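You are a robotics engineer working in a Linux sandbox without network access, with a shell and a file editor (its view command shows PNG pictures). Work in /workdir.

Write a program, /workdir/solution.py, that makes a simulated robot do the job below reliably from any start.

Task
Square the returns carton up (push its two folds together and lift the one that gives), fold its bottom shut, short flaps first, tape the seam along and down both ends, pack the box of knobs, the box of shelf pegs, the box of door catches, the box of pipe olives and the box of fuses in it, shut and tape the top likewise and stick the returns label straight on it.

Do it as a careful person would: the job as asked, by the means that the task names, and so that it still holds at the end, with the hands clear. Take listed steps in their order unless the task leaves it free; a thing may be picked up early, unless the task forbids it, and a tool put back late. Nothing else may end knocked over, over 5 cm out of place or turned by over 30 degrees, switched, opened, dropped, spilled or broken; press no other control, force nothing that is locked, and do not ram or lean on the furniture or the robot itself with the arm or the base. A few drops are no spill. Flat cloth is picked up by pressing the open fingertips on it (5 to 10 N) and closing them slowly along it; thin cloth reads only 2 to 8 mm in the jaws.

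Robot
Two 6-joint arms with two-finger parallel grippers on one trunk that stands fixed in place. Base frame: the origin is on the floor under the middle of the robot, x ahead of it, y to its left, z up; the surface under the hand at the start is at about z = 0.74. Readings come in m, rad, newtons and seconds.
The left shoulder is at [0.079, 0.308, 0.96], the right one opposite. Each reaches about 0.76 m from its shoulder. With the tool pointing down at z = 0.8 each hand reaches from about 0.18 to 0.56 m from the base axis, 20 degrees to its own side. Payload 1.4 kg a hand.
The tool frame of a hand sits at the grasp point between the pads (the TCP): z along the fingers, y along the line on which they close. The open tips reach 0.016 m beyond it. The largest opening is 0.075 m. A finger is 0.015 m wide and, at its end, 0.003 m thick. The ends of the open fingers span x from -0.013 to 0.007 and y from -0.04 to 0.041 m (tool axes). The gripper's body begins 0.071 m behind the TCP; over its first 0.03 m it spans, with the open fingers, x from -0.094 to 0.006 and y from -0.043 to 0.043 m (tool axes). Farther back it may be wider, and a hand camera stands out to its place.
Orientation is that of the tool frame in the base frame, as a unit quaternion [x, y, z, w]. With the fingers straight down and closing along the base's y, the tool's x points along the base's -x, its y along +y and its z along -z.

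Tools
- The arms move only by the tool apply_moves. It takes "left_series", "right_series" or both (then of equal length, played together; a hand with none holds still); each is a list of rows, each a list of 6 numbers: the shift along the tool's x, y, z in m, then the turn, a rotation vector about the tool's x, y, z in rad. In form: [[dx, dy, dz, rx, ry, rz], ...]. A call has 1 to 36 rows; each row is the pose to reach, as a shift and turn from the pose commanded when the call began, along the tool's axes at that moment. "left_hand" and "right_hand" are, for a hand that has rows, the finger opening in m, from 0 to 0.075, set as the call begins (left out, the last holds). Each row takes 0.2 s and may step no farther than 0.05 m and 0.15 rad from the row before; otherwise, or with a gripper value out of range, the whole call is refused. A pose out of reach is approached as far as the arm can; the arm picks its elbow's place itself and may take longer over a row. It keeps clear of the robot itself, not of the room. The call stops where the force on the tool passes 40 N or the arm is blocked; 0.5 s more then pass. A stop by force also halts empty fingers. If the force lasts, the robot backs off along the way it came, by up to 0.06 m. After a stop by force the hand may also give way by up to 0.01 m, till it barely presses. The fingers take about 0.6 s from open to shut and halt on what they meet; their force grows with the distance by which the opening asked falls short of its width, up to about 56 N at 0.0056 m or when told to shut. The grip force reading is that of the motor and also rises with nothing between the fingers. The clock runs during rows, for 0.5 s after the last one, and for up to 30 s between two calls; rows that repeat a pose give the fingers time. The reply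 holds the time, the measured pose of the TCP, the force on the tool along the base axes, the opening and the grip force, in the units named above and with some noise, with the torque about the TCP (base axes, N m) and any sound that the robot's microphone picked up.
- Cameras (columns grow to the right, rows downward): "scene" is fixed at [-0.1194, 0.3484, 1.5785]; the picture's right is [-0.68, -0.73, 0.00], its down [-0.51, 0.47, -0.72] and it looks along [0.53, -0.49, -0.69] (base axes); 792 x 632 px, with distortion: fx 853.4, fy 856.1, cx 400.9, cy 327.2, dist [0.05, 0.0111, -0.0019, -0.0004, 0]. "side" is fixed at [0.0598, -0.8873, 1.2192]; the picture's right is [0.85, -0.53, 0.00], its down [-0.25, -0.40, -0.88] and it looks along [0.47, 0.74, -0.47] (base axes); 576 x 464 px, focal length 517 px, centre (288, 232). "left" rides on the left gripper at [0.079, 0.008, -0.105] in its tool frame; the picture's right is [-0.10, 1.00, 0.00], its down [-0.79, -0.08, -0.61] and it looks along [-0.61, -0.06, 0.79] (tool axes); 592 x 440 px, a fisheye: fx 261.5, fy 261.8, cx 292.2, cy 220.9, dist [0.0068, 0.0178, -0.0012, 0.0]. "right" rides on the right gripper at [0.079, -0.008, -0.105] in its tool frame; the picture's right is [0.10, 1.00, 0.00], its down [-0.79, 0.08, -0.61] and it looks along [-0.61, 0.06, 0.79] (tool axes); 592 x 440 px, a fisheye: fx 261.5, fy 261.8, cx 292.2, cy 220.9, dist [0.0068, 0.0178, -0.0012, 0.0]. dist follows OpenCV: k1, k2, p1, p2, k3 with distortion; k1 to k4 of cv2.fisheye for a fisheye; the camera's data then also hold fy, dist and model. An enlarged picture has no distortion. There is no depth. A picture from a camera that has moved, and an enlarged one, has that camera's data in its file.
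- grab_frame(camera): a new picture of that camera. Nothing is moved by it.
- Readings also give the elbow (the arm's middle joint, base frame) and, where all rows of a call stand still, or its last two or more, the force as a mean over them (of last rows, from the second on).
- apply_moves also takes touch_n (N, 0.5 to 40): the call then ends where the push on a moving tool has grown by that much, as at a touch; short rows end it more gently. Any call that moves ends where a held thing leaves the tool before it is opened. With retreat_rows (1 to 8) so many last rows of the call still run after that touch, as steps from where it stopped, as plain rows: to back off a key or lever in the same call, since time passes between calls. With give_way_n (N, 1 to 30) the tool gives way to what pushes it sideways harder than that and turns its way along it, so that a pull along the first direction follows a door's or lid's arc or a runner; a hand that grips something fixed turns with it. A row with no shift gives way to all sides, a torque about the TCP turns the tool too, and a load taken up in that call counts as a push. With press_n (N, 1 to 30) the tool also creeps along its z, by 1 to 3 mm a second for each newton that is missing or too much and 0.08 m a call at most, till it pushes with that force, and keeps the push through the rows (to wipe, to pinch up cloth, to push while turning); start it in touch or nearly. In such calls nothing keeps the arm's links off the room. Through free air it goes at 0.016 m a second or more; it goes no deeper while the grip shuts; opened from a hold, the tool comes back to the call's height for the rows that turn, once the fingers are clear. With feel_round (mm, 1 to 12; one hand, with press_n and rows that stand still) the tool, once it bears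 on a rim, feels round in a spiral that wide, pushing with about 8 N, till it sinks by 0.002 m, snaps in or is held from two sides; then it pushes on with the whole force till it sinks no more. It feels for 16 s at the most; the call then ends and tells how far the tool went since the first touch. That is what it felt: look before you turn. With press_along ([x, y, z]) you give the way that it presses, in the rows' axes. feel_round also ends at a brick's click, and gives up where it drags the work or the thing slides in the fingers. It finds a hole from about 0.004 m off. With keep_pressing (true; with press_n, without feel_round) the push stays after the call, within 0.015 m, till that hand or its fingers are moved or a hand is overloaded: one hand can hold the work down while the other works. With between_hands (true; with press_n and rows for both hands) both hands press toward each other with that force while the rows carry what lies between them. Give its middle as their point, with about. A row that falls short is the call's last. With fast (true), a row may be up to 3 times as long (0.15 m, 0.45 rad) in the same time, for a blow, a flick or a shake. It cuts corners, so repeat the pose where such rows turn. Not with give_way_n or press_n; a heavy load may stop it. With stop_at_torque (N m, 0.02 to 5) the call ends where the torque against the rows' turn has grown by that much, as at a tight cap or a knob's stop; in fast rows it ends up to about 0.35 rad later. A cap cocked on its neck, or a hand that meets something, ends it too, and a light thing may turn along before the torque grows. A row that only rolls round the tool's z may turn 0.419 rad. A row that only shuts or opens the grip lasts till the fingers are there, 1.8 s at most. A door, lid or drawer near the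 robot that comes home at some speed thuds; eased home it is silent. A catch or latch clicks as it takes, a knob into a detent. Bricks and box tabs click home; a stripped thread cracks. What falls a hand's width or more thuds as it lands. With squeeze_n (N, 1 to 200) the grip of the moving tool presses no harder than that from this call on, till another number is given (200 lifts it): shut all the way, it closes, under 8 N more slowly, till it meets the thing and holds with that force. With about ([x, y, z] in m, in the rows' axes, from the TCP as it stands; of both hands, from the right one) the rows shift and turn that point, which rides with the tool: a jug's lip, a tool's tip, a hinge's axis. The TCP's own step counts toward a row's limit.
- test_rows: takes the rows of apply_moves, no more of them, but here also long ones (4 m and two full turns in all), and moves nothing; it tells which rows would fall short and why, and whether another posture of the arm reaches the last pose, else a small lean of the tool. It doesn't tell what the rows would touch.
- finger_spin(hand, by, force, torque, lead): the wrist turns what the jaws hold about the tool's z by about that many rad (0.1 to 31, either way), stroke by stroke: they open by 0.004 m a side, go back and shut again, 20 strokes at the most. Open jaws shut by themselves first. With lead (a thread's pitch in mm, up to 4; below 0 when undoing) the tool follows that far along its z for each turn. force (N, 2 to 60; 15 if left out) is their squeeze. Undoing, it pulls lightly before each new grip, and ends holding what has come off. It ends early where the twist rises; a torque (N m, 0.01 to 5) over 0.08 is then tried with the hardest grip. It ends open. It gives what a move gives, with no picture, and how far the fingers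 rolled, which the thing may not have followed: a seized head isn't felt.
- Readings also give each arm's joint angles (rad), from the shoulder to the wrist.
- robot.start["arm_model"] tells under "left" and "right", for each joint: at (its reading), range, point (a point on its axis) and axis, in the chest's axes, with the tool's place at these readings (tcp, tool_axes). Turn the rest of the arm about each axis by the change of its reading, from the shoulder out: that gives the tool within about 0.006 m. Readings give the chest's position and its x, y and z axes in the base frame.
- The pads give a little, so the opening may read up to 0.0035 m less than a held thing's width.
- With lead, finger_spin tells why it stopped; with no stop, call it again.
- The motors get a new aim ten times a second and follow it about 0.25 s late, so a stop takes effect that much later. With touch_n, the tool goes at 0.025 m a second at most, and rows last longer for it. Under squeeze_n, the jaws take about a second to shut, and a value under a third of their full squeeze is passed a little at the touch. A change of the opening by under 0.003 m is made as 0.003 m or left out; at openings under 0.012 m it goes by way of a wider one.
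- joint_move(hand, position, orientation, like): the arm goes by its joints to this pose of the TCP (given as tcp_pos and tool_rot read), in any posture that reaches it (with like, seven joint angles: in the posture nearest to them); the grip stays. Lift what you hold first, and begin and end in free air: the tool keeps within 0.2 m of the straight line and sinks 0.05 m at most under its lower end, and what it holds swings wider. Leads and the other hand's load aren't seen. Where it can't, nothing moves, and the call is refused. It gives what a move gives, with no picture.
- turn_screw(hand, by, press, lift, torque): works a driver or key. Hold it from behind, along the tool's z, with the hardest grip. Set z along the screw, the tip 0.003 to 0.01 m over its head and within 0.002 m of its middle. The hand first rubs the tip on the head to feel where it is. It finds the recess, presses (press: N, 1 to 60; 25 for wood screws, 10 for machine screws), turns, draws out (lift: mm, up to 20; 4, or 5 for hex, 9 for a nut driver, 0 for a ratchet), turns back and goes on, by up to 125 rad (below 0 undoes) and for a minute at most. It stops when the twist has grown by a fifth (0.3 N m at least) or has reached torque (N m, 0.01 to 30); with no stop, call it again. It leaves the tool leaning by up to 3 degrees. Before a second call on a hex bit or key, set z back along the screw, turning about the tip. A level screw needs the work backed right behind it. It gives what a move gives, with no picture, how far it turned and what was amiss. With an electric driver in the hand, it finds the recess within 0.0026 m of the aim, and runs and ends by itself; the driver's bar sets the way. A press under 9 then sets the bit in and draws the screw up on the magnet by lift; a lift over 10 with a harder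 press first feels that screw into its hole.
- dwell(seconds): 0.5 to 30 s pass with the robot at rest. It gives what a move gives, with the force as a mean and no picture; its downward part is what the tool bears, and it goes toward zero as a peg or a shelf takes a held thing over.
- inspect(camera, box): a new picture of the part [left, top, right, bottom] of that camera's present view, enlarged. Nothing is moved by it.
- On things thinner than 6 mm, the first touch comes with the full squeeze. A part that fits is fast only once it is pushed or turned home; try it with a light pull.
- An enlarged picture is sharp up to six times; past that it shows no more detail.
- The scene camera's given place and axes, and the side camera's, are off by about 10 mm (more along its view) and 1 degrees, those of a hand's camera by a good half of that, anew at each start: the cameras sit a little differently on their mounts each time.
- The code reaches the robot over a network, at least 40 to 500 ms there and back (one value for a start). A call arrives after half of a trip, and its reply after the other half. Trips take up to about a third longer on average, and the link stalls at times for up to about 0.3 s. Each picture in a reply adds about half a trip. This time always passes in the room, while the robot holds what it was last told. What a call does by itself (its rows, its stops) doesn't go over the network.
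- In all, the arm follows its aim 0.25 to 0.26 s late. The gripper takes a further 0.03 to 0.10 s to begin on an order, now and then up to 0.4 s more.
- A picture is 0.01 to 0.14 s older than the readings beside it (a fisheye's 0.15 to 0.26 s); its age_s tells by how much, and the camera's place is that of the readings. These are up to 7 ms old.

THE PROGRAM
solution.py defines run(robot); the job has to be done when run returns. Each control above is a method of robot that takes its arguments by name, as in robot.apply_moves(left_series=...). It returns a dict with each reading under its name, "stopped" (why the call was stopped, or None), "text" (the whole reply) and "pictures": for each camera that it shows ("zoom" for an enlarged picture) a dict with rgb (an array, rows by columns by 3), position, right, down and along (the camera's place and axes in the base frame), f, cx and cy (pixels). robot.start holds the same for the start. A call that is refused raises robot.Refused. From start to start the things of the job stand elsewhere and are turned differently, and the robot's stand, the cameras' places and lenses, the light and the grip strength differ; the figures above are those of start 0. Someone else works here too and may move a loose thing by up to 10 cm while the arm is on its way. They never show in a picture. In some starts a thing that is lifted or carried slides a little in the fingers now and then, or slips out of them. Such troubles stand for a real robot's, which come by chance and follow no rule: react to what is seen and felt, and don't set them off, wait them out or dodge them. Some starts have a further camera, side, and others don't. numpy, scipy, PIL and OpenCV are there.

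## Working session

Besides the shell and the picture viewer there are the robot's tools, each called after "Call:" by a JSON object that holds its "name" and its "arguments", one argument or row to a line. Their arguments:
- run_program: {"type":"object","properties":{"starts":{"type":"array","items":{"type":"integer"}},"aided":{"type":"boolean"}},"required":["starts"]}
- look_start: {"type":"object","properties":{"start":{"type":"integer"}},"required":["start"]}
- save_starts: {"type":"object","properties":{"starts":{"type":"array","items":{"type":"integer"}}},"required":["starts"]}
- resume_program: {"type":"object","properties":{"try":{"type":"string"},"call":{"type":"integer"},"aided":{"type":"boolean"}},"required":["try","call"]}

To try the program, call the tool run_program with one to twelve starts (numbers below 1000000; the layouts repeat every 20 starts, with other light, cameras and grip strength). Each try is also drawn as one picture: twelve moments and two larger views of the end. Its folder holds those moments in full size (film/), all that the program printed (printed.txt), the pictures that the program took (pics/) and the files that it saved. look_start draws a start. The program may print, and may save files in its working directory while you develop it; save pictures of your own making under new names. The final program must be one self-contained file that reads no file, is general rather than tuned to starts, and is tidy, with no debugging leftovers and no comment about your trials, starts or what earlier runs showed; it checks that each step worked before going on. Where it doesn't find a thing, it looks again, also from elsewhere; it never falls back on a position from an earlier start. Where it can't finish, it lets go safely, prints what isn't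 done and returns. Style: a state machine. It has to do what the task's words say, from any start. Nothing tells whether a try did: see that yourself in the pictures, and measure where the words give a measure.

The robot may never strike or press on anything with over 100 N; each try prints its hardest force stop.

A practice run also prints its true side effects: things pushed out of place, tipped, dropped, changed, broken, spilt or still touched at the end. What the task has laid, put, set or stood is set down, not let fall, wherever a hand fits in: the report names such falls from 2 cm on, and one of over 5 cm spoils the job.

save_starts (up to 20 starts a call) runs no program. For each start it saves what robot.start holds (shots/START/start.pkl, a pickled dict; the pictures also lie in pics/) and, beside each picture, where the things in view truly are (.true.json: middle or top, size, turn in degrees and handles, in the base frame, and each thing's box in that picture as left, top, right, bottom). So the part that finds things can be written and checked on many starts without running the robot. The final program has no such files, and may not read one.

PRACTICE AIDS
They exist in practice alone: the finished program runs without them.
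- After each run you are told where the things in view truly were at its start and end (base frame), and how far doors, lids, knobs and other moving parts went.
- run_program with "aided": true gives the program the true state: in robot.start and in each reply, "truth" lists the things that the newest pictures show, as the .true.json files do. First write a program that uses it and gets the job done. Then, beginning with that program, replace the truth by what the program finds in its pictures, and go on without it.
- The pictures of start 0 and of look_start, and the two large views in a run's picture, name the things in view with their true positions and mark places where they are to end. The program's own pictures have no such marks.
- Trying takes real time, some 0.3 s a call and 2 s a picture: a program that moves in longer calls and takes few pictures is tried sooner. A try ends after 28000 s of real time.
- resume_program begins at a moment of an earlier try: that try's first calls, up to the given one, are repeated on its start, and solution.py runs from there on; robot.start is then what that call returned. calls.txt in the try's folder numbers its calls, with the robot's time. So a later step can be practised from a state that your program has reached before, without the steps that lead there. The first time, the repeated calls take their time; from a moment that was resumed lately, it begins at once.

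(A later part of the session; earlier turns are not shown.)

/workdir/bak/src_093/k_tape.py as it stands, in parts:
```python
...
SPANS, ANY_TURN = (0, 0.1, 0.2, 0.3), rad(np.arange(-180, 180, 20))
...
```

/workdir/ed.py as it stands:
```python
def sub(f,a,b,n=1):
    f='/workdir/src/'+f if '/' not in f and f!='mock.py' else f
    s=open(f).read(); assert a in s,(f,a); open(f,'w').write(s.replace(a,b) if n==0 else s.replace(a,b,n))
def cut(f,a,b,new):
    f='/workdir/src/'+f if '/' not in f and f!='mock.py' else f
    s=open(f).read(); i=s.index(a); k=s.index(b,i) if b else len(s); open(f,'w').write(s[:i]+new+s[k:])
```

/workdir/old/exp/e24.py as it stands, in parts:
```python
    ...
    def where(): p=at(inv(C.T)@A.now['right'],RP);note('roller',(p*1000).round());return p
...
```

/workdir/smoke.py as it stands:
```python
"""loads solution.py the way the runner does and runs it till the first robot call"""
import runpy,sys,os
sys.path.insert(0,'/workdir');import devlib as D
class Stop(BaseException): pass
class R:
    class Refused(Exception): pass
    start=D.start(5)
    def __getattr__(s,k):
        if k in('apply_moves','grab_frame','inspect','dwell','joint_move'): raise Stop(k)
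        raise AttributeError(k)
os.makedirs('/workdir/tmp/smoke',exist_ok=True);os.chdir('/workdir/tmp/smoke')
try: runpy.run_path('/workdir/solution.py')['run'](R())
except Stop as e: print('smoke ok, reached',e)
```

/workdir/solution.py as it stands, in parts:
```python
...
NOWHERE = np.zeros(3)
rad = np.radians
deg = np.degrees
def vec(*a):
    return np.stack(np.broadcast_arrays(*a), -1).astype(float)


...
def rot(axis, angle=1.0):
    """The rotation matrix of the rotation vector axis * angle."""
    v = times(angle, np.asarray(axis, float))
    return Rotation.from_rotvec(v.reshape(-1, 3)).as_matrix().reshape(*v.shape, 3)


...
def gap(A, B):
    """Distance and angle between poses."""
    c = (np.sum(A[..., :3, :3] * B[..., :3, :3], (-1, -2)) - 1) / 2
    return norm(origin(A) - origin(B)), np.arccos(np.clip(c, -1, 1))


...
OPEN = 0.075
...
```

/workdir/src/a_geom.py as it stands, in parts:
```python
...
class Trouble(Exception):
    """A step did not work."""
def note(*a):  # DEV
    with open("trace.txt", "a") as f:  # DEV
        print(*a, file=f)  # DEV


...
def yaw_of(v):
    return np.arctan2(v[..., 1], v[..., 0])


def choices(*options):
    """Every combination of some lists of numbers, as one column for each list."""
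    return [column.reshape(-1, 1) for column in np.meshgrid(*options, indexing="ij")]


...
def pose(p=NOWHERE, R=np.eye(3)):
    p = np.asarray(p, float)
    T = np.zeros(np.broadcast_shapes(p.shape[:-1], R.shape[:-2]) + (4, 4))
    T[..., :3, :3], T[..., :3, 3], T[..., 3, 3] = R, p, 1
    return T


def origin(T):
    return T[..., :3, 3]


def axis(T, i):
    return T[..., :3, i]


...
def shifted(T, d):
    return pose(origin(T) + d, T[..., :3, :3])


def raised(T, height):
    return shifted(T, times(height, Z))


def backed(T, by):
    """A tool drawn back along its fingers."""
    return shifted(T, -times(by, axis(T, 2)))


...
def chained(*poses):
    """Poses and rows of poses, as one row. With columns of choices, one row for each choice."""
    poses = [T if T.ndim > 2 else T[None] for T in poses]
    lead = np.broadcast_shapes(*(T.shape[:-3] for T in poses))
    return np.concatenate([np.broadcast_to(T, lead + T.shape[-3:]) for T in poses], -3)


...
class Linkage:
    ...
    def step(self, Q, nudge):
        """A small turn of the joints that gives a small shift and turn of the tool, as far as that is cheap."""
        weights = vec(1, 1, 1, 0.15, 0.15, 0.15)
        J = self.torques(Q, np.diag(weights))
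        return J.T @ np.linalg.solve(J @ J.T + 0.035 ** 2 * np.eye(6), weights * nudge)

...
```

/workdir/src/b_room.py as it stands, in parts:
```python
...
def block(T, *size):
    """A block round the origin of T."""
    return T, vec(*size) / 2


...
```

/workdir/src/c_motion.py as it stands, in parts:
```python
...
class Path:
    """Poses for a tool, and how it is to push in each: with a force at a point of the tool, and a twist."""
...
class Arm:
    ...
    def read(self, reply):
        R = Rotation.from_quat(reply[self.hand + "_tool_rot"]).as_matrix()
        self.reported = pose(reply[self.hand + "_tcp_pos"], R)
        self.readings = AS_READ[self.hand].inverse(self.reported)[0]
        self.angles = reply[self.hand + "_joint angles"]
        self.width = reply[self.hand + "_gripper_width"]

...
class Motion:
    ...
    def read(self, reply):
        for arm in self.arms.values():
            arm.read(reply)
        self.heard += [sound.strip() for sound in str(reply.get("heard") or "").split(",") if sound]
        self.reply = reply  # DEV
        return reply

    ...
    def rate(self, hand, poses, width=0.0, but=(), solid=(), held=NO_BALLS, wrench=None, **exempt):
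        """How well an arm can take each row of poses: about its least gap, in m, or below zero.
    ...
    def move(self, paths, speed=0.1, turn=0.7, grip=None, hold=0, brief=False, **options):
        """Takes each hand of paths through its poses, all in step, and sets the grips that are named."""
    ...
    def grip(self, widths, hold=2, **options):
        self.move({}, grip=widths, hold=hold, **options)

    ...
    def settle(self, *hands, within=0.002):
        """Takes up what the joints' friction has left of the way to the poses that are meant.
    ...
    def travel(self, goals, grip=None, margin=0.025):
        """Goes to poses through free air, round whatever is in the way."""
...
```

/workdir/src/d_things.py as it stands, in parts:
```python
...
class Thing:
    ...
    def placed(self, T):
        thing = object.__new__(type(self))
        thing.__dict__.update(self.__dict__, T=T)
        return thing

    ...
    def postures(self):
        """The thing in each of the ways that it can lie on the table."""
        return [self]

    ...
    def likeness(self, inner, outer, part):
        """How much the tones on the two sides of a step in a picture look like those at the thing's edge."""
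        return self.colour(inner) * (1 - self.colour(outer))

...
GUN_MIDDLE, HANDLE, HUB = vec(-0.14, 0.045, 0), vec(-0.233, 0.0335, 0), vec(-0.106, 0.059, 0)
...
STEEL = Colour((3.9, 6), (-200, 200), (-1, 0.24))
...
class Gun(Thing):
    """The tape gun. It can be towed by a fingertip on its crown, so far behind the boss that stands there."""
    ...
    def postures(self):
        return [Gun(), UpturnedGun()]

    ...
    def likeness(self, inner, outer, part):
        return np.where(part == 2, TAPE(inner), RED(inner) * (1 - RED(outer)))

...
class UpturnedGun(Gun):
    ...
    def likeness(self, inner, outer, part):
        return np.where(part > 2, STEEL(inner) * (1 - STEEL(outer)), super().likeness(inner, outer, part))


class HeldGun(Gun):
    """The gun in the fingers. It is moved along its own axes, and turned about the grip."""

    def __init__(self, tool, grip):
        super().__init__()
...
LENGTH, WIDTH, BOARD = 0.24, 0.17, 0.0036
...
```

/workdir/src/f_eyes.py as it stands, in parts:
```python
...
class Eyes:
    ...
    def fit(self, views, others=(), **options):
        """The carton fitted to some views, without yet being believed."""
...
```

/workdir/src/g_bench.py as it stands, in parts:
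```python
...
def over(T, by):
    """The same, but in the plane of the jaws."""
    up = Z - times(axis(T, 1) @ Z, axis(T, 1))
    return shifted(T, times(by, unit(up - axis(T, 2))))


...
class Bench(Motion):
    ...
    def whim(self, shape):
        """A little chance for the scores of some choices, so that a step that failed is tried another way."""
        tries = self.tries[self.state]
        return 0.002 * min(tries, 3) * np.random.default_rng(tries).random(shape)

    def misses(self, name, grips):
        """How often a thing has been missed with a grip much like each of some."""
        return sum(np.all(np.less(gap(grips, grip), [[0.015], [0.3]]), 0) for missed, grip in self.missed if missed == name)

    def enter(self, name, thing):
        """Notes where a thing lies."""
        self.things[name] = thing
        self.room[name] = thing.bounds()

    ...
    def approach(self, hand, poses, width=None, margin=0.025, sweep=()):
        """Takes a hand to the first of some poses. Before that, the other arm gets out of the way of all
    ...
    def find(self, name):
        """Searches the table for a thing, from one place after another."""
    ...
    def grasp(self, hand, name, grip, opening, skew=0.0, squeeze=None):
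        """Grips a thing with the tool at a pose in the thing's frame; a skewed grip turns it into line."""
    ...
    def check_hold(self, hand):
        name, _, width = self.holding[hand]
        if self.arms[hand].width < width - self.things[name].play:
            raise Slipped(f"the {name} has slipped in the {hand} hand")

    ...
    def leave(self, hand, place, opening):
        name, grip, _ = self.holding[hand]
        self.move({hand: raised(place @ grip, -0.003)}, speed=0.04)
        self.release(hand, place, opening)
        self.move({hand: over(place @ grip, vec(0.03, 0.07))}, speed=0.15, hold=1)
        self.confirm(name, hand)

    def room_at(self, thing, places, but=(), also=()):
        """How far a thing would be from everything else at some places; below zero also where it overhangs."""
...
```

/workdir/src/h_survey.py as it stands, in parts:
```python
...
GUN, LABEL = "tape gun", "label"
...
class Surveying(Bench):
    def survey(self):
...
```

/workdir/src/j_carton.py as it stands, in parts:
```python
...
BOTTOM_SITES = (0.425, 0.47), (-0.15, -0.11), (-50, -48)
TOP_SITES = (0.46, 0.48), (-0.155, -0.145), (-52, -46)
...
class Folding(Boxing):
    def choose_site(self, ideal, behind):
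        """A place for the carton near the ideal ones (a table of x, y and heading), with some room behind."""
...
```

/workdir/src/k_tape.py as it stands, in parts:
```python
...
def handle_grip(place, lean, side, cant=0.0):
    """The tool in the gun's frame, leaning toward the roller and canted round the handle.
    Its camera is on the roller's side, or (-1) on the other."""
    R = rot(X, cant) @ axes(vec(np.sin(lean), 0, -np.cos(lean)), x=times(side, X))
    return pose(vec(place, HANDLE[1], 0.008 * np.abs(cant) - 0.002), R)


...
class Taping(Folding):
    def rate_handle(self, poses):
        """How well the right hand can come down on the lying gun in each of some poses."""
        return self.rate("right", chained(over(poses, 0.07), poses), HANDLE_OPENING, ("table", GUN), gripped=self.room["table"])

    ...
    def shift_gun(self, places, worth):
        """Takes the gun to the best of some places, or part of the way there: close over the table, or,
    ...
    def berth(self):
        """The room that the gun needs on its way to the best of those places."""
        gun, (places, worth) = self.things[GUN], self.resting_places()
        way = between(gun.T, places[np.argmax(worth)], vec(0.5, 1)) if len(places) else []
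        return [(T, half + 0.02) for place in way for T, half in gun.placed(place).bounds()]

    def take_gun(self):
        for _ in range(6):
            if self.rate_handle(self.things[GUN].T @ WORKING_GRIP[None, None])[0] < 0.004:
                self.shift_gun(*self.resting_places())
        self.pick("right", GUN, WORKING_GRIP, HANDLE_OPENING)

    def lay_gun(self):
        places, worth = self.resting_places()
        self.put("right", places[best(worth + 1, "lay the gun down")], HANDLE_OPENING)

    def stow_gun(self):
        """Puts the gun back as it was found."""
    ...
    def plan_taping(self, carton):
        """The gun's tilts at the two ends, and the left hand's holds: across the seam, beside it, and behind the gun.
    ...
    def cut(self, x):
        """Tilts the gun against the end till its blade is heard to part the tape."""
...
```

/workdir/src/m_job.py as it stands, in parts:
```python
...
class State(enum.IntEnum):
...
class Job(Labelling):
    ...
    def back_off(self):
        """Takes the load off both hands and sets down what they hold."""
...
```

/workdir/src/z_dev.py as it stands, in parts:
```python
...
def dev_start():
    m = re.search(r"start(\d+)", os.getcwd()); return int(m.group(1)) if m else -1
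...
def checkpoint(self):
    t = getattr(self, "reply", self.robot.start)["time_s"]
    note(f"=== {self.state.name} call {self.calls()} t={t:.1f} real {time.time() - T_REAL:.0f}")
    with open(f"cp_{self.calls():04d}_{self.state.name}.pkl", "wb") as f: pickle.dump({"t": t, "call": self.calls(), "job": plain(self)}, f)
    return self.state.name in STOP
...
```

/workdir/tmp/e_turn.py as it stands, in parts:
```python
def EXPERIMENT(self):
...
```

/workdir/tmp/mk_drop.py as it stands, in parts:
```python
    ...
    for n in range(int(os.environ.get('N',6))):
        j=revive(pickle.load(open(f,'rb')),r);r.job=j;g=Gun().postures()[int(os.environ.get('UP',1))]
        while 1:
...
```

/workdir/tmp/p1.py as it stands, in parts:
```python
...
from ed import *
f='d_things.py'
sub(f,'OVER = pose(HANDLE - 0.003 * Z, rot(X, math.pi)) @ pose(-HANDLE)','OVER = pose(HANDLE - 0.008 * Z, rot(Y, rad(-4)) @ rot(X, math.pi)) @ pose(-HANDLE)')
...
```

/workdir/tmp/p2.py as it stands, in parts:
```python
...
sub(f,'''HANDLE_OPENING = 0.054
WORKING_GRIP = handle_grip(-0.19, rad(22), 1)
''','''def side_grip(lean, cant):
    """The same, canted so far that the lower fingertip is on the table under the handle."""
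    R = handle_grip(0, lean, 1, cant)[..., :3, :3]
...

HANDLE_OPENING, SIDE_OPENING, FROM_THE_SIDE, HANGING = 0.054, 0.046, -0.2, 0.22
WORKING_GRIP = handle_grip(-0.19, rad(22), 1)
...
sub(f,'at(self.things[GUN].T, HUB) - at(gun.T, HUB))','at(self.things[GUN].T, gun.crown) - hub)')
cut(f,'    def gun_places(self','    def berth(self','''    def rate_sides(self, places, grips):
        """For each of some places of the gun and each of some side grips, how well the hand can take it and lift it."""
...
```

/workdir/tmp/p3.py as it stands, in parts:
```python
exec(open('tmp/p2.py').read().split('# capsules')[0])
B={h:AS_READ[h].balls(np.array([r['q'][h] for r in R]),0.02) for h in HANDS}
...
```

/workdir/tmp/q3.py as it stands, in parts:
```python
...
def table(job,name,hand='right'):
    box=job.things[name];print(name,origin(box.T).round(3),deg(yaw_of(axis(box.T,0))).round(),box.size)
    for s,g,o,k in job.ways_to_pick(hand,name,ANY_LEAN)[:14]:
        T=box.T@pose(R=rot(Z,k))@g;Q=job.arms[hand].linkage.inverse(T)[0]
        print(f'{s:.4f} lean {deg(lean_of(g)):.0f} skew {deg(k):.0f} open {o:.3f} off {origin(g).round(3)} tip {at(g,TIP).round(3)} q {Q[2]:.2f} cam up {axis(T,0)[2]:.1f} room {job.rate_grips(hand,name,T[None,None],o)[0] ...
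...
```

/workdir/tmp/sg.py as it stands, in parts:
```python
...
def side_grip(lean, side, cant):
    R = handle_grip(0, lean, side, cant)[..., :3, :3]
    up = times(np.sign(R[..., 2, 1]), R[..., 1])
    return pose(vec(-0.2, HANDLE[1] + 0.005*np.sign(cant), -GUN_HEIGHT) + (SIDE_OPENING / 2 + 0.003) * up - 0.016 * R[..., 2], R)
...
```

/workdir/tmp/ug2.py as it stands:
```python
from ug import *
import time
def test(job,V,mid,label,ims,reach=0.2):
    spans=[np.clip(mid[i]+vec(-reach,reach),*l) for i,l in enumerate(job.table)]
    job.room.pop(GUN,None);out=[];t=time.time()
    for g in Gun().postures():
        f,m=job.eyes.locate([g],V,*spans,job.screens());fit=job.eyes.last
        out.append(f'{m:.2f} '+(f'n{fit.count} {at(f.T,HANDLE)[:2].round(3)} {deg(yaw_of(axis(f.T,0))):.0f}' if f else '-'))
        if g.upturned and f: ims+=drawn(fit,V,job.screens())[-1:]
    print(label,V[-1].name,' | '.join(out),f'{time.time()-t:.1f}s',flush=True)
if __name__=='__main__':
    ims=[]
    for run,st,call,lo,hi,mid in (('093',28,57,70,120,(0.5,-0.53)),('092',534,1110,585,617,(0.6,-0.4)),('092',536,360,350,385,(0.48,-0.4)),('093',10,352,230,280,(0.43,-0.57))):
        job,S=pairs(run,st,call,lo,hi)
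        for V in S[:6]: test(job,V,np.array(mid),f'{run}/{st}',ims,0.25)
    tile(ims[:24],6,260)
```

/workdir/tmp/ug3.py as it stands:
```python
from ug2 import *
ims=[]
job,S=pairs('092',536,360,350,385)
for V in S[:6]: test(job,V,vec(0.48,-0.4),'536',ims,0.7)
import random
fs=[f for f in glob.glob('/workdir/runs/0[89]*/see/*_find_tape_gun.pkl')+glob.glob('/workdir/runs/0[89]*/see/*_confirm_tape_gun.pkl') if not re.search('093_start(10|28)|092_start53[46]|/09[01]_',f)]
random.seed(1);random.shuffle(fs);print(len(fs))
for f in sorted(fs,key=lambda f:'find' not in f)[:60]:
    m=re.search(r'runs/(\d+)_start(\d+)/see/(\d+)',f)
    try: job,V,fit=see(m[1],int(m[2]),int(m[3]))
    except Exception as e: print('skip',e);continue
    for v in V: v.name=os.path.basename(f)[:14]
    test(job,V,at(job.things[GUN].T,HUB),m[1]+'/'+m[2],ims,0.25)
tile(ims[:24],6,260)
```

```bash
cd /workdir && python3 - <<'EOF'
s=open('tmp/p2.py').read()
i=s.index("cut(f,'    def gun_places(self'")
s=s[:i].replace('0.054, 0.046, -0.2, 0.22','0.054, 0.046, -0.2, 0.2').replace("WORKING_GRIP = handle_grip(-0.19, rad(22), 1)\n''')","WORKING_GRIP = handle_grip(-0.19, rad(22), 1)\nANY_TURN = rad(np.arange(-180, 180, 15))\n''')")+'''cut(f,'    def gun_places(self','    def berth(self',\'\'\'    def side_worths(self, places, grips):
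        """For each of some places of the gun and each of some side grips, how well the hand can take it and lift it."""
        poses = (places[:, None] @ grips[:, 0]).reshape(-1, 1, 4, 4)
        ways = chained(backed(poses, 0.07), poses, raised(poses, HANGING))
        room = self.rate("right", ways, SIDE_OPENING, ("table", GUN), gripped=self.room["table"])
        return np.where(room > 0.004, np.minimum(room, 0.012) + self.whim(len(room)), -1).reshape(len(places), len(grips))

    def turn_gun(self):
        """Takes the gun's handle from the side, lifts it, rolls the wrist by half a turn and lays it down again.
        Where that can't be done, the gun is shifted toward a place where it can."""
        gun, arm = self.things[GUN], self.arms["right"]
        turned = gun.postures()[not gun.upturned]
        lean, cant = choices(rad([0, 12]), rad([70, 65, -70, -65]))
        picks, lays = side_grip(lean, cant), side_grip(lean, -cant)
        places, far = self.gun_places(turned, 0.22, ANY_TURN)
        worths = self.side_worths(places, lays) - 0.1 * far[:, None] + 0.03 * np.abs(cant.T) - 0.02 * self.misses(GUN, picks[:, 0])
        score = worths.max(0) + self.side_worths(gun.T[None], picks)[0]
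        if score.max() < -0.5:
            spots, _ = self.gun_places(gun, 0.22, ANY_TURN)
            distance, angle = gap(spots @ pose(GUN_MIDDLE), gun.T @ pose(GUN_MIDDLE))
            worth = (worths.max(0) + self.side_worths(spots, picks)).max(1) - 0.1 * distance - 0.01 * angle
            return self.shift_gun(spots[worth > -0.5], worth[worth > -0.5])
        i = np.argmax(score)
        pick, lay, place = picks[i, 0], raised(lays[i, 0], 0.018), places[np.argmax(worths[:, i])]
        note("  turn gun to", origin(place).round(3), deg(yaw_of(axis(place, 0))).round(), deg(lean[i]), deg(cant[i]), score[i].round(3))  # DEV
        self.grasp("right", GUN, pick, SIDE_OPENING, push=1.5 * (axis(gun.T @ pick, 2) - Z))
        self.move({"right": raised(arm.goal, HANGING)})
        self.approach("right", raised(place @ lay, vec(HANGING - 0.018, 0.06)), margin=0.012)
        self.things[GUN], self.holding["right"] = turned.placed(place), (GUN, lay, 0.024)
        self.check_hold("right")
        self.move({"right": raised(place @ lay, 0.03)})
        self.leave("right", place, OPEN)

    def gun_places(self, gun, reach, turns, also=()):
        """Free places for the gun round the one where it was found, and how far they are from that."""
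        line = np.linspace(-reach, reach, 15 if reach > 0.03 else 5)
        dx, dy, turn = choices(line, line, turns)
        middle = self.taken_from.get(GUN, self.things[GUN].T) @ pose(GUN_MIDDLE)
        places = (shifted(middle, vec(dx, dy, 0)) @ pose(R=rot(Z, turn)) @ pose(-GUN_MIDDLE))[:, 0]
        free = self.room_at(gun, places, [GUN], also) > 0.015
        return places[free], (np.hypot(dx, dy) + 0.08 * np.abs(turn))[free, 0]

    def resting_places(self):
        """Places where the gun can be taken and laid down in the working grip."""
        zone = [block(site, LENGTH + 0.3, WIDTH + 0.15, 0.3) for site in (self.bottom_site, self.top_site)]
        places, far = self.gun_places(Gun(), 0.22, rad(np.arange(0, 101, 10)), zone)
        room = self.rate_handle(places[:, None] @ WORKING_GRIP)
        return places[room > 0.008], (np.minimum(room, 0.018) - 0.1 * far)[room > 0.008]

\'\'\')
cut(f,'    def take_gun(self','    def lay_gun(self',\'\'\'    def take_gun(self):
        for _ in range(9):
            if self.things[GUN].upturned:
                self.turn_gun()
            elif self.rate_handle(self.things[GUN].T @ WORKING_GRIP[None, None])[0] < 0.004:
                self.shift_gun(*self.resting_places())
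            else:
                return self.pick("right", GUN, WORKING_GRIP, HANDLE_OPENING)
        raise Trouble("the gun doesn't lie ready to hand")

\'\'\')
cut(f,'    def stow_gun(self','    def plan_taping(self',\'\'\'    def stow_gun(self):
        """Puts the gun back as it was found."""
        for _ in range(9):
            distance, angle = gap(self.things[GUN].T @ pose(GUN_MIDDLE), self.taken_from[GUN] @ pose(GUN_MIDDLE))
            if self.things[GUN].upturned:
                self.turn_gun()
            elif distance > 0.026 or angle > rad(14):
                places, far = self.gun_places(Gun(), 0.014, rad([-8, -4, 0, 4, 8]))
                self.shift_gun(places, -0.6 * far)
            else:
                return
        raise Trouble("the gun isn't back in its place")

\'\'\')
f='g_bench.py'
sub(f,\'\'\'skew=0.0, squeeze=None):
        """Grips a thing with the tool at a pose in the thing's frame; a skewed grip turns it into line."""\'\'\',\'\'\'skew=0.0, squeeze=None, push=NOWHERE):
        """Grips a thing with the tool at a pose in the thing's frame; a skewed grip turns it into line.
        A push keeps a fingertip that slides in on the table."""\'\'\')
sub(f,\'\'\'        self.move({hand: over(place(), 0.04)})
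        self.settle(hand)
        self.move({hand: place()}, speed=0.07)\'\'\',\'\'\'        if gap(arm.goal, over(place(), 0.07))[0] > 0.03:
            self.travel({hand: over(place(), 0.07)})
        self.move({hand: over(place(), 0.04)})
        self.settle(hand)
        self.move({hand: Path(over(place(), vec(0.027, 0)), push)}, speed=0.07)\'\'\')
'''
open('tmp/p2.py','w').write(s)
EOF
python3 tmp/p2.py; sed -i 's/g=Gun().postures()/g=Gun().postures()/' tmp/mk_drop.py; rm -f tmp/mock/d*/*.pkl; nproc; (for l in "0 1 2" "3 4 5" "6 7 8" "9 10 11" "12 13 14" "15 16 17" "18 19"; do SEED=1 RETRY=1 N=3 timeout 500 ./py tmp/mk_drop.py $l > "tmp/drop_${l// /_}.txt" 2>&1 & done; wait); cat tmp/drop_*.txt | sort -n
```

```text
2
0 0 [ 0.57 -0.55] 14 OK gu tu   6
0 1 [ 0.66 -0.68] -97 OK tu gu   3
0 2 [ 0.43 -0.47] 10 OK gu tu   6
1 0 [ 0.49 -0.63] 145 OK to gu tu gu   8
1 1 [ 0.42 -0.43] -7 OK gu tu gu   7
1 2 [ 0.42 -0.61] -11 OK gu tu gu   6
2 0 [ 0.41 -0.54] -67 OK gu tu gu   3
2 1 [ 0.38 -0.67] 98 OK tu   1
2 2 [ 0.58 -0.39] 53 OK gu tu   2
3 0 [ 0.54 -0.65] 155 OK to to gu tu gu   11
3 1 [ 0.5  -0.61] -95 OK tu gu   4
3 2 [ 0.35 -0.48] -174 OK gu tu gu   7
4 0 [ 0.33 -0.37] 135 OK tu gu   3
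4 1 [ 0.38 -0.45] 130 OK tu gu   3
4 2 [ 0.37 -0.58] -13 OK gu tu gu   7
5 0 [ 0.42 -0.67] 137 OK gu tu   5
5 1 [ 0.47 -0.68] 17 OK tu   2
5 2 [ 0.48 -0.16] -36 FAIL the arms can't reach the gun   5
6 0 [ 0.53 -0.51] 132 OK gu tu gu   7
6 1 [ 0.58 -0.52] -115 OK gu tu gu   6
6 2 [ 0.63 -0.67] 74 OK gu tu gu   6
7 0 [ 0.5  -0.53] 100 OK tu   3
7 1 [ 0.41 -0.46] -178 OK gu tu   6
7 2 [ 0.37 -0.36] 15 OK gu tu gu   7
8 0 [ 0.48 -0.49] 38 OK gu tu   6
8 1 [ 0.5  -0.57] 92 OK tu   2
8 2 [ 0.38 -0.59] -67 OK gu tu gu   7
9 0 [ 0.48 -0.43] 23 OK gu tu   7
9 1 [ 0.63 -0.53] -106 OK tu   3
9 2 [ 0.67 -0.2 ] -105 OK to to gu tu   13
10 0 [ 0.7  -0.59] -61 OK tu gu   5
10 1 [ 0.36 -0.42] 48 OK gu tu   7
10 2 [ 0.54 -0.29] -62 OK to to tu   10
11 0 [ 0.35 -0.43] -143 OK gu tu gu   6
11 1 [ 0.31 -0.62] -26 OK gu tu   4
11 2 [ 0.33 -0.63] -18 OK gu tu   2
12 0 [ 0.41 -0.18] 68 OK gu tu gu   7
12 1 [ 0.38 -0.51] 82 OK tu gu   4
12 2 [ 0.58 -0.64] -37 OK gu tu gu   6
13 0 [ 0.56 -0.7 ] -32 OK gu tu   6
13 1 [ 0.33 -0.46] -65 OK gu tu   6
13 2 [ 0.47 -0.42] 42 OK gu tu   5
14 0 [ 0.65 -0.5 ] -107 OK tu gu   3
14 1 [ 0.66 -0.35] -162 OK to gu tu gu   7
14 2 [ 0.54 -0.29] 22 OK gu tu gu   6
15 0 [ 0.59 -0.25] 123 OK tu   3
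15 1 [ 0.55 -0.56] -72 OK tu gu   4
15 2 [ 0.41 -0.33] 27 OK gu tu   6
16 0 [ 0.54 -0.46] 33 OK tu   3
16 1 [ 0.45 -0.36] 7 OK gu tu   8
16 2 [ 0.64 -0.6 ] -109 OK tu   3
17 0 [ 0.65 -0.61] -159 OK to gu tu   6
17 1 [ 0.45 -0.58] 138 OK gu tu   4
17 2 [ 0.32 -0.39] -140 OK gu tu   7
18 0 [ 0.57 -0.38] 171 OK to gu tu gu   10
18 1 [ 0.56 -0.35] 45 OK gu tu gu   8
18 2 [ 0.56 -0.27] 2 OK gu tu gu   7
19 0 [ 0.63 -0.4 ] 112 OK tu   3
19 1 [ 0.47 -0.36] -103 OK to gu tu gu   11
19 2 [ 0.56 -0.46] 159 OK gu tu gu   7
```

```bash
cd /workdir && cat > tmp/p3.py <<'EOF'
import sys;sys.path.insert(0,'/workdir')
from ed import *
sub('d_things.py','''        return np.where(part > 2, STEEL(inner) * (1 - STEEL(outer)), super().likeness(inner, outer, part))
''','''        return np.where(part > 2, STEEL(inner) * (1 - STEEL(outer)), super().likeness(inner, outer, part))

    def merit(self, fit):
        """The plate has to be seen too. The rims in its shade show less well."""
        plate = np.concatenate(fit.met)[fit.part > 2] > 0.3
        return min(super().merit(fit) + 0.12, 0.25 + plate.sum() / (len(plate) + 2))
''')
EOF
python3 tmp/p3.py; cd tmp; ../py ug2.py; ../py ug3.py | grep -v "| 0.46 -"
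```

```text
093/28 074_right.png 0.46 - | 1.01 n126 [ 0.547 -0.565] 166 0.7s
093/28 078_right.png 0.46 - | 1.02 n118 [ 0.547 -0.564] 166 0.7s
093/28 082_right.png 0.46 - | 0.98 n118 [ 0.548 -0.568] 165 0.7s
093/28 086_right.png 0.46 - | 0.82 n144 [ 0.548 -0.566] 165 0.8s
093/28 090_right.png 0.46 - | 0.90 n129 [ 0.548 -0.571] 165 0.7s
093/28 094_right.png 0.46 - | 0.95 n103 [ 0.547 -0.569] 165 0.9s
092/534 591_right.png 0.46 - | 0.97 n73 [ 0.569 -0.316] 65 0.7s
092/534 596_right.png 0.46 - | 0.78 n67 [ 0.564 -0.315] 65 0.7s
092/534 601_right.png 0.46 - | 0.69 n79 [ 0.567 -0.313] 64 0.8s
092/534 606_right.png 0.46 - | 0.46 - 1.0s
092/534 611_right.png 0.46 - | 0.77 n49 [ 0.568 -0.318] 64 0.7s
092/534 616_right.png 0.46 - | 0.84 n68 [ 0.56  -0.312] 64 0.7s
092/536 356_right.png 0.46 - | 0.46 - 1.6s
092/536 361_right.png 0.46 - | 0.46 - 0.7s
092/536 366_right.png 0.46 - | 0.46 - 0.8s
092/536 373_right.png 0.46 - | 0.46 - 0.7s
092/536 378_right.png 0.46 - | 0.46 - 0.7s
092/536 383_right.png 0.46 - | 0.46 - 0.8s
093/10 273_right.png 0.46 - | 0.94 n211 [ 0.506 -0.567] -169 1.0s
093/10 278_right.png 0.46 - | 0.88 n162 [ 0.507 -0.565] -169 0.9s
536 356_right.png 0.46 - | 0.62 n117 [ 0.788 -0.546] -151 1.1s
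536 361_right.png 0.46 - | 0.75 n169 [ 0.791 -0.544] -151 1.4s
536 366_right.png 0.46 - | 0.75 n168 [ 0.793 -0.541] -151 1.3s
536 373_right.png 0.46 - | 0.72 n115 [ 0.794 -0.537] -151 1.2s
536 378_right.png 0.46 - | 0.71 n121 [ 0.791 -0.544] -151 1.2s
536 383_right.png 0.46 - | 0.81 n159 [ 0.792 -0.539] -151 1.4s
364
```

```bash
cd /workdir && cat src/z_dev.py; cat mk.sh
```

```text
# ---- development only -------------------------------------------------------
np.set_printoptions(suppress=True, linewidth=200)
def dev_start():
    m = re.search(r"start(\d+)", os.getcwd()); return int(m.group(1)) if m else -1
def plain(o):
    if isinstance(o, enum.Enum): return ("@enum", o.name)
    if isinstance(o, dict): return ("@dict", [(plain(k), plain(v)) for k, v in o.items()])
    if isinstance(o, (list, tuple)): return ("@list" if isinstance(o, list) else "@tuple", [plain(v) for v in o])
    if globals().get(type(o).__name__) is type(o) and type(o).__name__ != "Rotation":
        return ("@obj", type(o).__name__, {k: plain(v) for k, v in o.__dict__.items() if k not in ("robot", "mishaps", "motion", "tone", "rgb", "views_seen", "reply", "last", "truth") and not (k == "arms" and isinstance(o, Eyes))})
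    return o
def unplain(o):
    if not isinstance(o, tuple): return o
    if o[0] == "@enum": return State[o[1].replace("LABEL", "PEEL")]
    if o[0] == "@dict": return {unplain(k): unplain(v) for k, v in o[1]}
    if o[0] == "@obj":
        x = object.__new__(globals()[o[1]]); x.__dict__.update({k: unplain(v) for k, v in o[2].items()}); return x
    return (list if o[0] == "@list" else tuple)(unplain(v) for v in o[1])
def dev_truth(self):
    T = getattr(self.eyes, "truth", {})
    c = T.get("returns carton")
    if not c: return ""
    return f" TRUE {c['centre']} yaw {c['yaw']} tilt {c['tilt']} " + " ".join("".join(w[0] for w in n.split()[2:]) + f"={t['now']:.0f}" for n, t in T.items() if "now" in t and "carton" in n and abs(t["now"]) > 3)
def show(self, label, views, fit):
    if fit is None: return note(f"  see {label}: nothing")
    t = fit.thing
    s = f"  see {label} [{self.calls()}] {'+'.join(v.camera[:2] for v in views)} share {fit.share:.2f} m {fit.merit:.2f} n {fit.count} " + "/".join(f"{(m > 0.3).mean():.2f}" if len(m) else "-" for m in fit.met)
    if isinstance(t, Carton):
        s += f" p {origin(t.T).round(3)} wall {origin(t.wall(3)).round(3)} yaw {deg(yaw_of(axis(t.T, 0))):.1f} up {axis(t.T, 2)[2]:.2f} corner {deg(t.corner):.0f} flaps {[round(deg(t.flaps[1, k])) for k in range(4)]}" + ("" if label in ("learn", "flat") else dev_truth(self))
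    else:
        s += f" p {at(t.T, GUN_MIDDLE if isinstance(t, Gun) else NOWHERE).round(3)} yaw {deg(yaw_of(axis(t.T, 0))):.1f}"
        for n, k in getattr(self.eyes, "truth", {}).items():
            if n.split()[-1] in label.split() and "carton" not in n: s += f" TRUE {k.get('centre')} {k.get('yaw')} {k.get('tilt')}"
    note(s)
    os.makedirs("see", exist_ok=True)
    name = f"see/{self.calls():04d}_{len(os.listdir('see')):03d}_{label.split(' shown')[0].replace(' ', '_')}"
    shown = [v for v in views if True][-4:] if len(views) != len(fit.cameras) else views
    ims = []
    for v in views[:16]:
        match = [T for T in fit.cameras if gap(T, v.T)[0] < 0.06 and gap(T, v.T)[1] < 0.25]
        if not match: continue
        T0, v.T = v.T, min(match, key=lambda T: gap(T, v.T)[0] + gap(T, v.T)[1])
        im = v.rgb.copy(); O = Outline(v, t, self.screens("carton") if isinstance(t, Carton) else (), spacing=6)
        for p, k in zip(O.uv, O.met()): cv2.circle(im, tuple((p * 16).astype(int)), 18, (0, 255, 0) if k > 0.3 else (255, 0, 255), -1, cv2.LINE_AA, 4)
        v.T = T0
        ims.append(cv2.resize(im, (528, 420), interpolation=cv2.INTER_AREA))
    if ims: cv2.imwrite(name + ".jpg", np.hstack(ims[:4])[:, :, ::-1])
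    if len(views) <= 4:
        with open(name + ".pkl", "wb") as f:
            pickle.dump({"job": plain(self), "views": plain(views), "fit": plain(t), "images": [cv2.imencode(".jpg", v.rgb, [cv2.IMWRITE_JPEG_QUALITY, 97, cv2.IMWRITE_JPEG_SAMPLING_FACTOR, cv2.IMWRITE_JPEG_SAMPLING_FACTOR_444])[1] for v in views]}, f)
def checkpoint(self):
    t = getattr(self, "reply", self.robot.start)["time_s"]
    note(f"=== {self.state.name} call {self.calls()} t={t:.1f} real {time.time() - T_REAL:.0f}")
    with open(f"cp_{self.calls():04d}_{self.state.name}.pkl", "wb") as f: pickle.dump({"t": t, "call": self.calls(), "job": plain(self)}, f)
    return self.state.name in STOP
def dump(self, views):
    with open("survey.pkl", "wb") as f:
        pickle.dump({"job": plain(self), "views": plain(views), "images": [cv2.imencode(".jpg", v.rgb, [cv2.IMWRITE_JPEG_QUALITY, 97, cv2.IMWRITE_JPEG_SAMPLING_FACTOR, cv2.IMWRITE_JPEG_SAMPLING_FACTOR_444])[1] for v in views]}, f)
    if DUMP_ONLY: raise SystemExit
Job.show, Job.checkpoint, Job.dump = show, checkpoint, dump
T_REAL = time.time()
def revive(data, robot):
    job = unplain(data); job.robot = robot; job.__dict__.setdefault("taped", None); job.__dict__.setdefault("tows_left", 3); job.__dict__.setdefault("missed", []); job.mishaps = Trouble, robot.Refused, ValueError, LookupError; job.eyes.motion, job.eyes.arms = job, job.arms
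    return job
def run(robot):
    import traceback
    robot.no_side = dev_start() // 20 % 2 == 1 and NO_SIDE
    job = None
    if robot.start["time_s"] > 0:
        found = []
        for f in glob.glob(f"/workdir/runs/{RESUME}*_start{dev_start()}/cp_*.pkl"):
            call = int(os.path.basename(f).split("_")[1])
            try: t = [float(l.split()[1]) for l in open(os.path.dirname(f) + "/calls.txt") if l.split()[0] == str(call)]
            except OSError: continue
            if t and abs(t[0] - robot.start["time_s"]) < 2.5: found.append(f)
        f = max(found); d = pickle.load(open(f, "rb"))
        job = revive(d["job"], robot); job.base = d["call"]; job.tries = dict.fromkeys(State, 0); note("resumed", f)
    else: job = Job(robot)
    try: (EXPERIMENT or Job.run)(job)
    except SystemExit: pass
    except Exception: note("!!! CRASH", traceback.format_exc()); raise
STOP, NO_SIDE, EXPERIMENT, RESUME, DUMP_ONLY = (), True, None, "", False
#!/bin/bash
# mk.sh ['python lines to append']  -> solution.py = library + dev helpers + settings
cd /workdir; cat src/*.py > solution.py; printf '%s\n' "$@" >> solution.py; python3 -m py_compile solution.py
```

```bash
cd /workdir && cat > tmp/e_turn2.py <<'EOF'
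def turn_test(self):
    self.survey()
    self.bottom_site, self.top_site = self.choose_site(BOTTOM_SITES, 0.16), self.choose_site(TOP_SITES, 0.1)
    self.state = State.STOW
    self.taken_from[GUN] = self.things[GUN].T
    def attempt(step, done):
        for k in range(5):
            if done(): return
            try: step()
            except self.mishaps as t:
                note("!!! TROUBLE", t, __import__("traceback").format_exc()[-200:] if not isinstance(t, Trouble) else ""); self.tries[self.state] += 1; self.back_off()
    for rounds in range(2):
        note("#### to upturned")
        attempt(self.turn_gun, lambda: self.things[GUN].upturned)
        self.checkpoint()
        g = self.things[GUN]
        self.things[GUN] = Gun().placed(shifted(g.T, vec(0.03, 0.05, 0)))
        self.tries[self.state] = rounds
        note("#### find")
        try: self.find(GUN)
        except self.mishaps as t: note("!!! find", t); self.enter(GUN, g)
        note("#### back", self.things[GUN].upturned)
        attempt(self.turn_gun, lambda: not self.things[GUN].upturned)
        self.checkpoint()
    note("#### stow")
    self.stow_gun()
    self.checkpoint()
if dev_start() >= 600: EXPERIMENT = turn_test
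else: STOP = ("BOTTOM_TAPE",)
EOF
./mk.sh "$(cat tmp/e_turn2.py)" && ./py smoke.py; mkdir -p bak/src_095 && cp src/*.py bak/src_095/
```

```text
smoke ok, reached grab_frame
```

Call:
{"name": "run_program", "arguments": {
  "starts": [472,455,457,459,534,600,603,605,608,610,632,636],
  "aided": true
}}

```text
start 472: the program ran to its end; ended at 422 s after 281 calls; force stops 0; side effects: none; picture: runs/095_start472/film.png
truly, at the start (base frame, m): returns carton middle [0.483, -0.29, 0.742], turned -94.0 degrees; box of knobs middle [0.518, -0.107, 0.758], turned 167.0 degrees; returns carton inside top [0.438, -0.287, 0.828], turned -94.0 degrees; box of shelf pegs middle [0.391, 0.078, 0.755], turned 121.0 degrees; box of door catches middle [0.533, -0.006, 0.757], turned -25.0 degrees; box of pipe olives middle [0.422, -0.017, 0.756], turned -57.0 degrees; box of fuses middle [0.711, -0.164, 0.754], turned -100.0 degrees; returns label middle [0.658, 0.033, 0.815], turned -68.0 degrees; returns carton front bottom flap middle [0.389, -0.284, 0.742], turned to 0.0 degrees (shut 90.0, open 0.0); returns carton left bottom flap middle [0.395, -0.249, 0.749], turned to 0.0 degrees (shut 90.0, open 0.0); returns carton back bottom flap middle [0.378, -0.453, 0.752], turned to 0.0 degrees (shut 90.0, open 0.0); returns carton right bottom flap middle [0.379, -0.489, 0.745], turned to -0.0 degrees (shut 90.0, open 0.0); returns carton left wall middle [0.485, -0.255, 0.749], turned to 2.0 degrees (shut 90.0, open 0.0); returns carton back wall middle [0.472, -0.459, 0.752], turned to 178.0 degrees (shut 90.0, open 0.0); returns carton right wall middle [0.469, -0.495, 0.745], turned to 2.0 degrees (shut 90.0, open 0.0); returns carton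 left top flap middle [0.575, -0.261, 0.749], turned to 0.0 degrees (shut 90.0, open 0.0)
truly, at the end (base frame, m): returns carton middle [0.37, -0.182, 0.876], turned -53.0 degrees; box of knobs middle [0.539, 0.103, 0.758], turned -149.0 degrees; returns carton inside top [0.44, -0.13, 0.921], turned -53.0 degrees; box of shelf pegs middle [0.391, 0.078, 0.755], turned 121.0 degrees; box of door catches middle [0.456, 0.163, 0.757], turned 61.0 degrees; box of pipe olives middle [0.618, 0.18, 0.756], turned 0.0 degrees; box of fuses middle [0.686, -0.421, 0.754], turned -29.0 degrees; returns label middle [0.658, 0.033, 0.815], turned -68.0 degrees; returns carton front bottom flap middle [0.397, -0.162, 0.955], turned to 50.4 degrees (shut 90.0, open 0.0); returns carton right bottom flap middle [0.49, -0.195, 0.924], turned to 89.6 degrees (shut 90.0, open 0.0); returns carton back bottom flap middle [0.486, -0.103, 0.954], turned to 51.2 degrees (shut 90.0, open 0.0); returns carton left bottom flap middle [0.393, -0.071, 0.924], turned to 89.6 degrees (shut 90.0, open 0.0); returns carton left wall middle [0.368, -0.035, 0.876], turned to 87.7 degrees (shut 90.0, open 0.0); returns carton right wall middle [0.515, -0.23, 0.876], turned to 87.7 degrees (shut 90.0, open 0.0); returns carton back wall middle [0.513, -0.083, 0.876], turned to 92.3 degrees (shut 90.0, open 0.0); returns carton front top flap middle [0.371, -0.182, 0.783], turned to 0.4 degrees (shut 90.0, open 0.0)
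truly, parts that move: returns carton front bottom flap turns from 90 (shut) to 0 (open) degrees: 0 at the start, -4.2 to 90.3 on the way, 50.4 at the end; returns carton left bottom flap turns from 90 (shut) to 0 (open) degrees: 0 at the start, -0.2 to 147 on the way, 89.6 at the end; returns carton back bottom flap turns from 90 (shut) to 0 (open) degrees: 0 at the start, -5.9 to 90.3 on the way, 51.2 at the end; returns carton right bottom flap turns from 90 (shut) to 0 (open) degrees: -0 at the start, -0.3 to 150 on the way, 89.6 at the end; returns carton left wall turns from 90 (shut) to 0 (open) degrees: 2 at the start, 2 to 135 on the way, 87.7 at the end; returns carton back wall turns from 90 (shut) to 0 (open) degrees: 178 at the start, 45 to 178 on the way, 92.3 at the end; returns carton right wall turns from 90 (shut) to 0 (open) degrees: 2 at the start, 2 to 135 on the way, 87.7 at the end; returns carton left top flap turns from 90 (shut) to 0 (open) degrees: 0 at the start, 0 to 0 on the way, -0 at the end

start 455: the program ran to its end; ended at 290 s after 272 calls; force stops 0; side effects: none; picture: runs/095_start455/film.png
truly, at the start (base frame, m): returns carton middle [0.379, -0.229, 0.742], turned -85.0 degrees; box of knobs middle [0.343, -0.007, 0.758], turned 2.0 degrees; returns carton inside top [0.334, -0.233, 0.828], turned -85.0 degrees; box of shelf pegs middle [0.32, 0.079, 0.755], turned 111.0 degrees; box of door catches middle [0.38, 0.232, 0.757], turned -67.0 degrees; box of pipe olives middle [0.452, 0.06, 0.756], turned 81.0 degrees; box of fuses middle [0.468, -0.03, 0.754], turned 16.0 degrees; returns label middle [0.546, 0.141, 0.815], turned -88.0 degrees; returns carton left bottom flap middle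 [0.286, -0.202, 0.749], turned to 0.0 degrees (shut 90.0, open 0.0); returns carton left wall middle [0.375, -0.194, 0.749], turned to 2.0 degrees (shut 90.0, open 0.0); returns carton front bottom flap middle [0.285, -0.238, 0.742], turned to 0.0 degrees (shut 90.0, open 0.0); returns carton left top flap middle [0.465, -0.185, 0.749], turned to 0.0 degrees (shut 90.0, open 0.0); returns carton front top flap middle [0.472, -0.22, 0.742], turned to 0.0 degrees (shut 90.0, open 0.0); returns carton back bottom flap middle [0.301, -0.407, 0.752], turned to 0.0 degrees (shut 90.0, open 0.0); returns carton back wall middle [0.395, -0.398, 0.752], turned to 178.0 degrees (shut 90.0, open 0.0); returns carton right bottom flap middle [0.309, -0.441, 0.745], turned to -0.0 degrees (shut 90.0, open 0.0)
truly, at the end (base frame, m): returns carton middle [0.351, -0.176, 0.876], turned -55.0 degrees; box of knobs middle [0.282, 0.177, 0.758], turned -1.0 degrees; returns carton inside top [0.422, -0.126, 0.921], turned -55.0 degrees; box of shelf pegs middle [0.32, 0.079, 0.755], turned 111.0 degrees; box of door catches middle [0.38, 0.232, 0.757], turned -67.0 degrees; box of pipe olives middle [0.26, -0.006, 0.756], turned 89.0 degrees; box of fuses middle [0.421, 0.111, 0.754], turned -1.0 degrees; returns label middle [0.546, 0.141, 0.815], turned -88.0 degrees; returns carton front bottom flap middle [0.378, -0.157, 0.955], turned to 50.1 degrees (shut 90.0, open 0.0); returns carton back bottom flap middle [0.469, -0.101, 0.955], turned to 50.4 degrees (shut 90.0, open 0.0); returns carton left bottom flap middle [0.377, -0.065, 0.923], turned to 90.4 degrees (shut 90.0, open 0.0); returns carton left wall middle [0.354, -0.029, 0.876], turned to 87.8 degrees (shut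 90.0, open 0.0); returns carton right bottom flap middle [0.47, -0.192, 0.92], turned to 94.2 degrees (shut 90.0, open 0.0); returns carton back wall middle [0.496, -0.081, 0.876], turned to 92.2 degrees (shut 90.0, open 0.0); returns carton right wall middle [0.493, -0.228, 0.876], turned to 87.8 degrees (shut 90.0, open 0.0); returns carton left top flap middle [0.354, -0.029, 0.787], turned to -0.1 degrees (shut 90.0, open 0.0)
truly, parts that move: returns carton left bottom flap turns from 90 (shut) to 0 (open) degrees: 0 at the start, -0.2 to 150.2 on the way, 90.4 at the end; returns carton left wall turns from 90 (shut) to 0 (open) degrees: 2 at the start, 2 to 135 on the way, 87.8 at the end; returns carton front bottom flap turns from 90 (shut) to 0 (open) degrees: 0 at the start, -6.3 to 90.3 on the way, 50.1 at the end; returns carton left top flap turns from 90 (shut) to 0 (open) degrees: 0 at the start, -0.1 to 0 on the way, -0.1 at the end; returns carton front top flap turns from 90 (shut) to 0 (open) degrees: 0 at the start, 0 to 2.1 on the way, 0.6 at the end; returns carton back bottom flap turns from 90 (shut) to 0 (open) degrees: 0 at the start, -4 to 90.4 on the way, 50.4 at the end; returns carton back wall turns from 90 (shut) to 0 (open) degrees: 178 at the start, 45 to 178 on the way, 92.2 at the end; returns carton right bottom flap turns from 90 (shut) to 0 (open) degrees: -0 at the start, -0 to 160.4 on the way, 94.2 at the end

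start 457: the program ran to its end; ended at 355 s after 257 calls; force stops 0; side effects: none; picture: runs/095_start457/film.png
truly, at the start (base frame, m): returns carton middle [0.447, -0.21, 0.742], turned -112.0 degrees; box of knobs middle [0.358, -0.005, 0.758], turned 20.0 degrees; returns carton inside top [0.405, -0.193, 0.828], turned -112.0 degrees; box of shelf pegs middle [0.379, 0.255, 0.755], turned 99.0 degrees; box of door catches middle [0.392, 0.149, 0.757], turned 47.0 degrees; box of pipe olives middle [0.539, 0.011, 0.756], turned -6.0 degrees; box of fuses middle [0.666, 0.023, 0.754], turned -21.0 degrees; returns label middle [0.53, 0.148, 0.815], turned -66.0 degrees; returns carton left bottom flap middle [0.377, -0.144, 0.749], turned to 0.0 degrees (shut 90.0, open 0.0); returns carton front bottom flap middle [0.36, -0.175, 0.742], turned to 0.0 degrees (shut 90.0, open 0.0); returns carton left wall middle [0.46, -0.178, 0.749], turned to 2.0 degrees (shut 90.0, open 0.0); returns carton back bottom flap middle [0.295, -0.332, 0.752], turned to 0.0 degrees (shut 90.0, open 0.0); returns carton left top flap middle [0.543, -0.212, 0.749], turned to 0.0 degrees (shut 90.0, open 0.0); returns carton back wall middle [0.382, -0.367, 0.752], turned to 178.0 degrees (shut 90.0, open 0.0); returns carton front top flap middle [0.533, -0.246, 0.742], turned to 0.0 degrees (shut 90.0, open 0.0); returns carton right bottom flap middle [0.285, -0.366, 0.745], turned to -0.0 degrees (shut 90.0, open 0.0)
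truly, at the end (base frame, m): returns carton middle [0.357, -0.196, 0.876], turned -52.0 degrees; box of knobs middle [0.319, 0.035, 0.758], turned 30.0 degrees; returns carton inside top [0.425, -0.142, 0.921], turned -52.0 degrees; box of shelf pegs middle [0.379, 0.255, 0.755], turned 99.0 degrees; box of door catches middle [0.392, 0.149, 0.757], turned 47.0 degrees; box of pipe olives middle [0.275, 0.115, 0.756], turned -121.0 degrees; box of fuses middle [0.295, 0.211, 0.754], turned -90.0 degrees; returns label middle [0.53, 0.148, 0.815], turned -66.0 degrees; returns carton front bottom flap middle [0.383, -0.175, 0.955], turned to 50.2 degrees (shut 90.0, open 0.0); returns carton left bottom flap middle [0.376, -0.082, 0.925], turned to 87.9 degrees (shut 90.0, open 0.0); returns carton left wall middle [0.35, -0.047, 0.876], turned to 89.2 degrees (shut 90.0, open 0.0); returns carton back bottom flap middle [0.468, -0.111, 0.954], turned to 51.1 degrees (shut 90.0, open 0.0); returns carton back wall middle [0.494, -0.09, 0.876], turned to 90.8 degrees (shut 90.0, open 0.0); returns carton right bottom flap middle [0.475, -0.204, 0.919], turned to 95.9 degrees (shut 90.0, open 0.0); returns carton left top flap middle [0.35, -0.047, 0.787], turned to -0.0 degrees (shut 90.0, open 0.0); returns carton right wall middle [0.501, -0.238, 0.876], turned to 89.2 degrees (shut 90.0, open 0.0)
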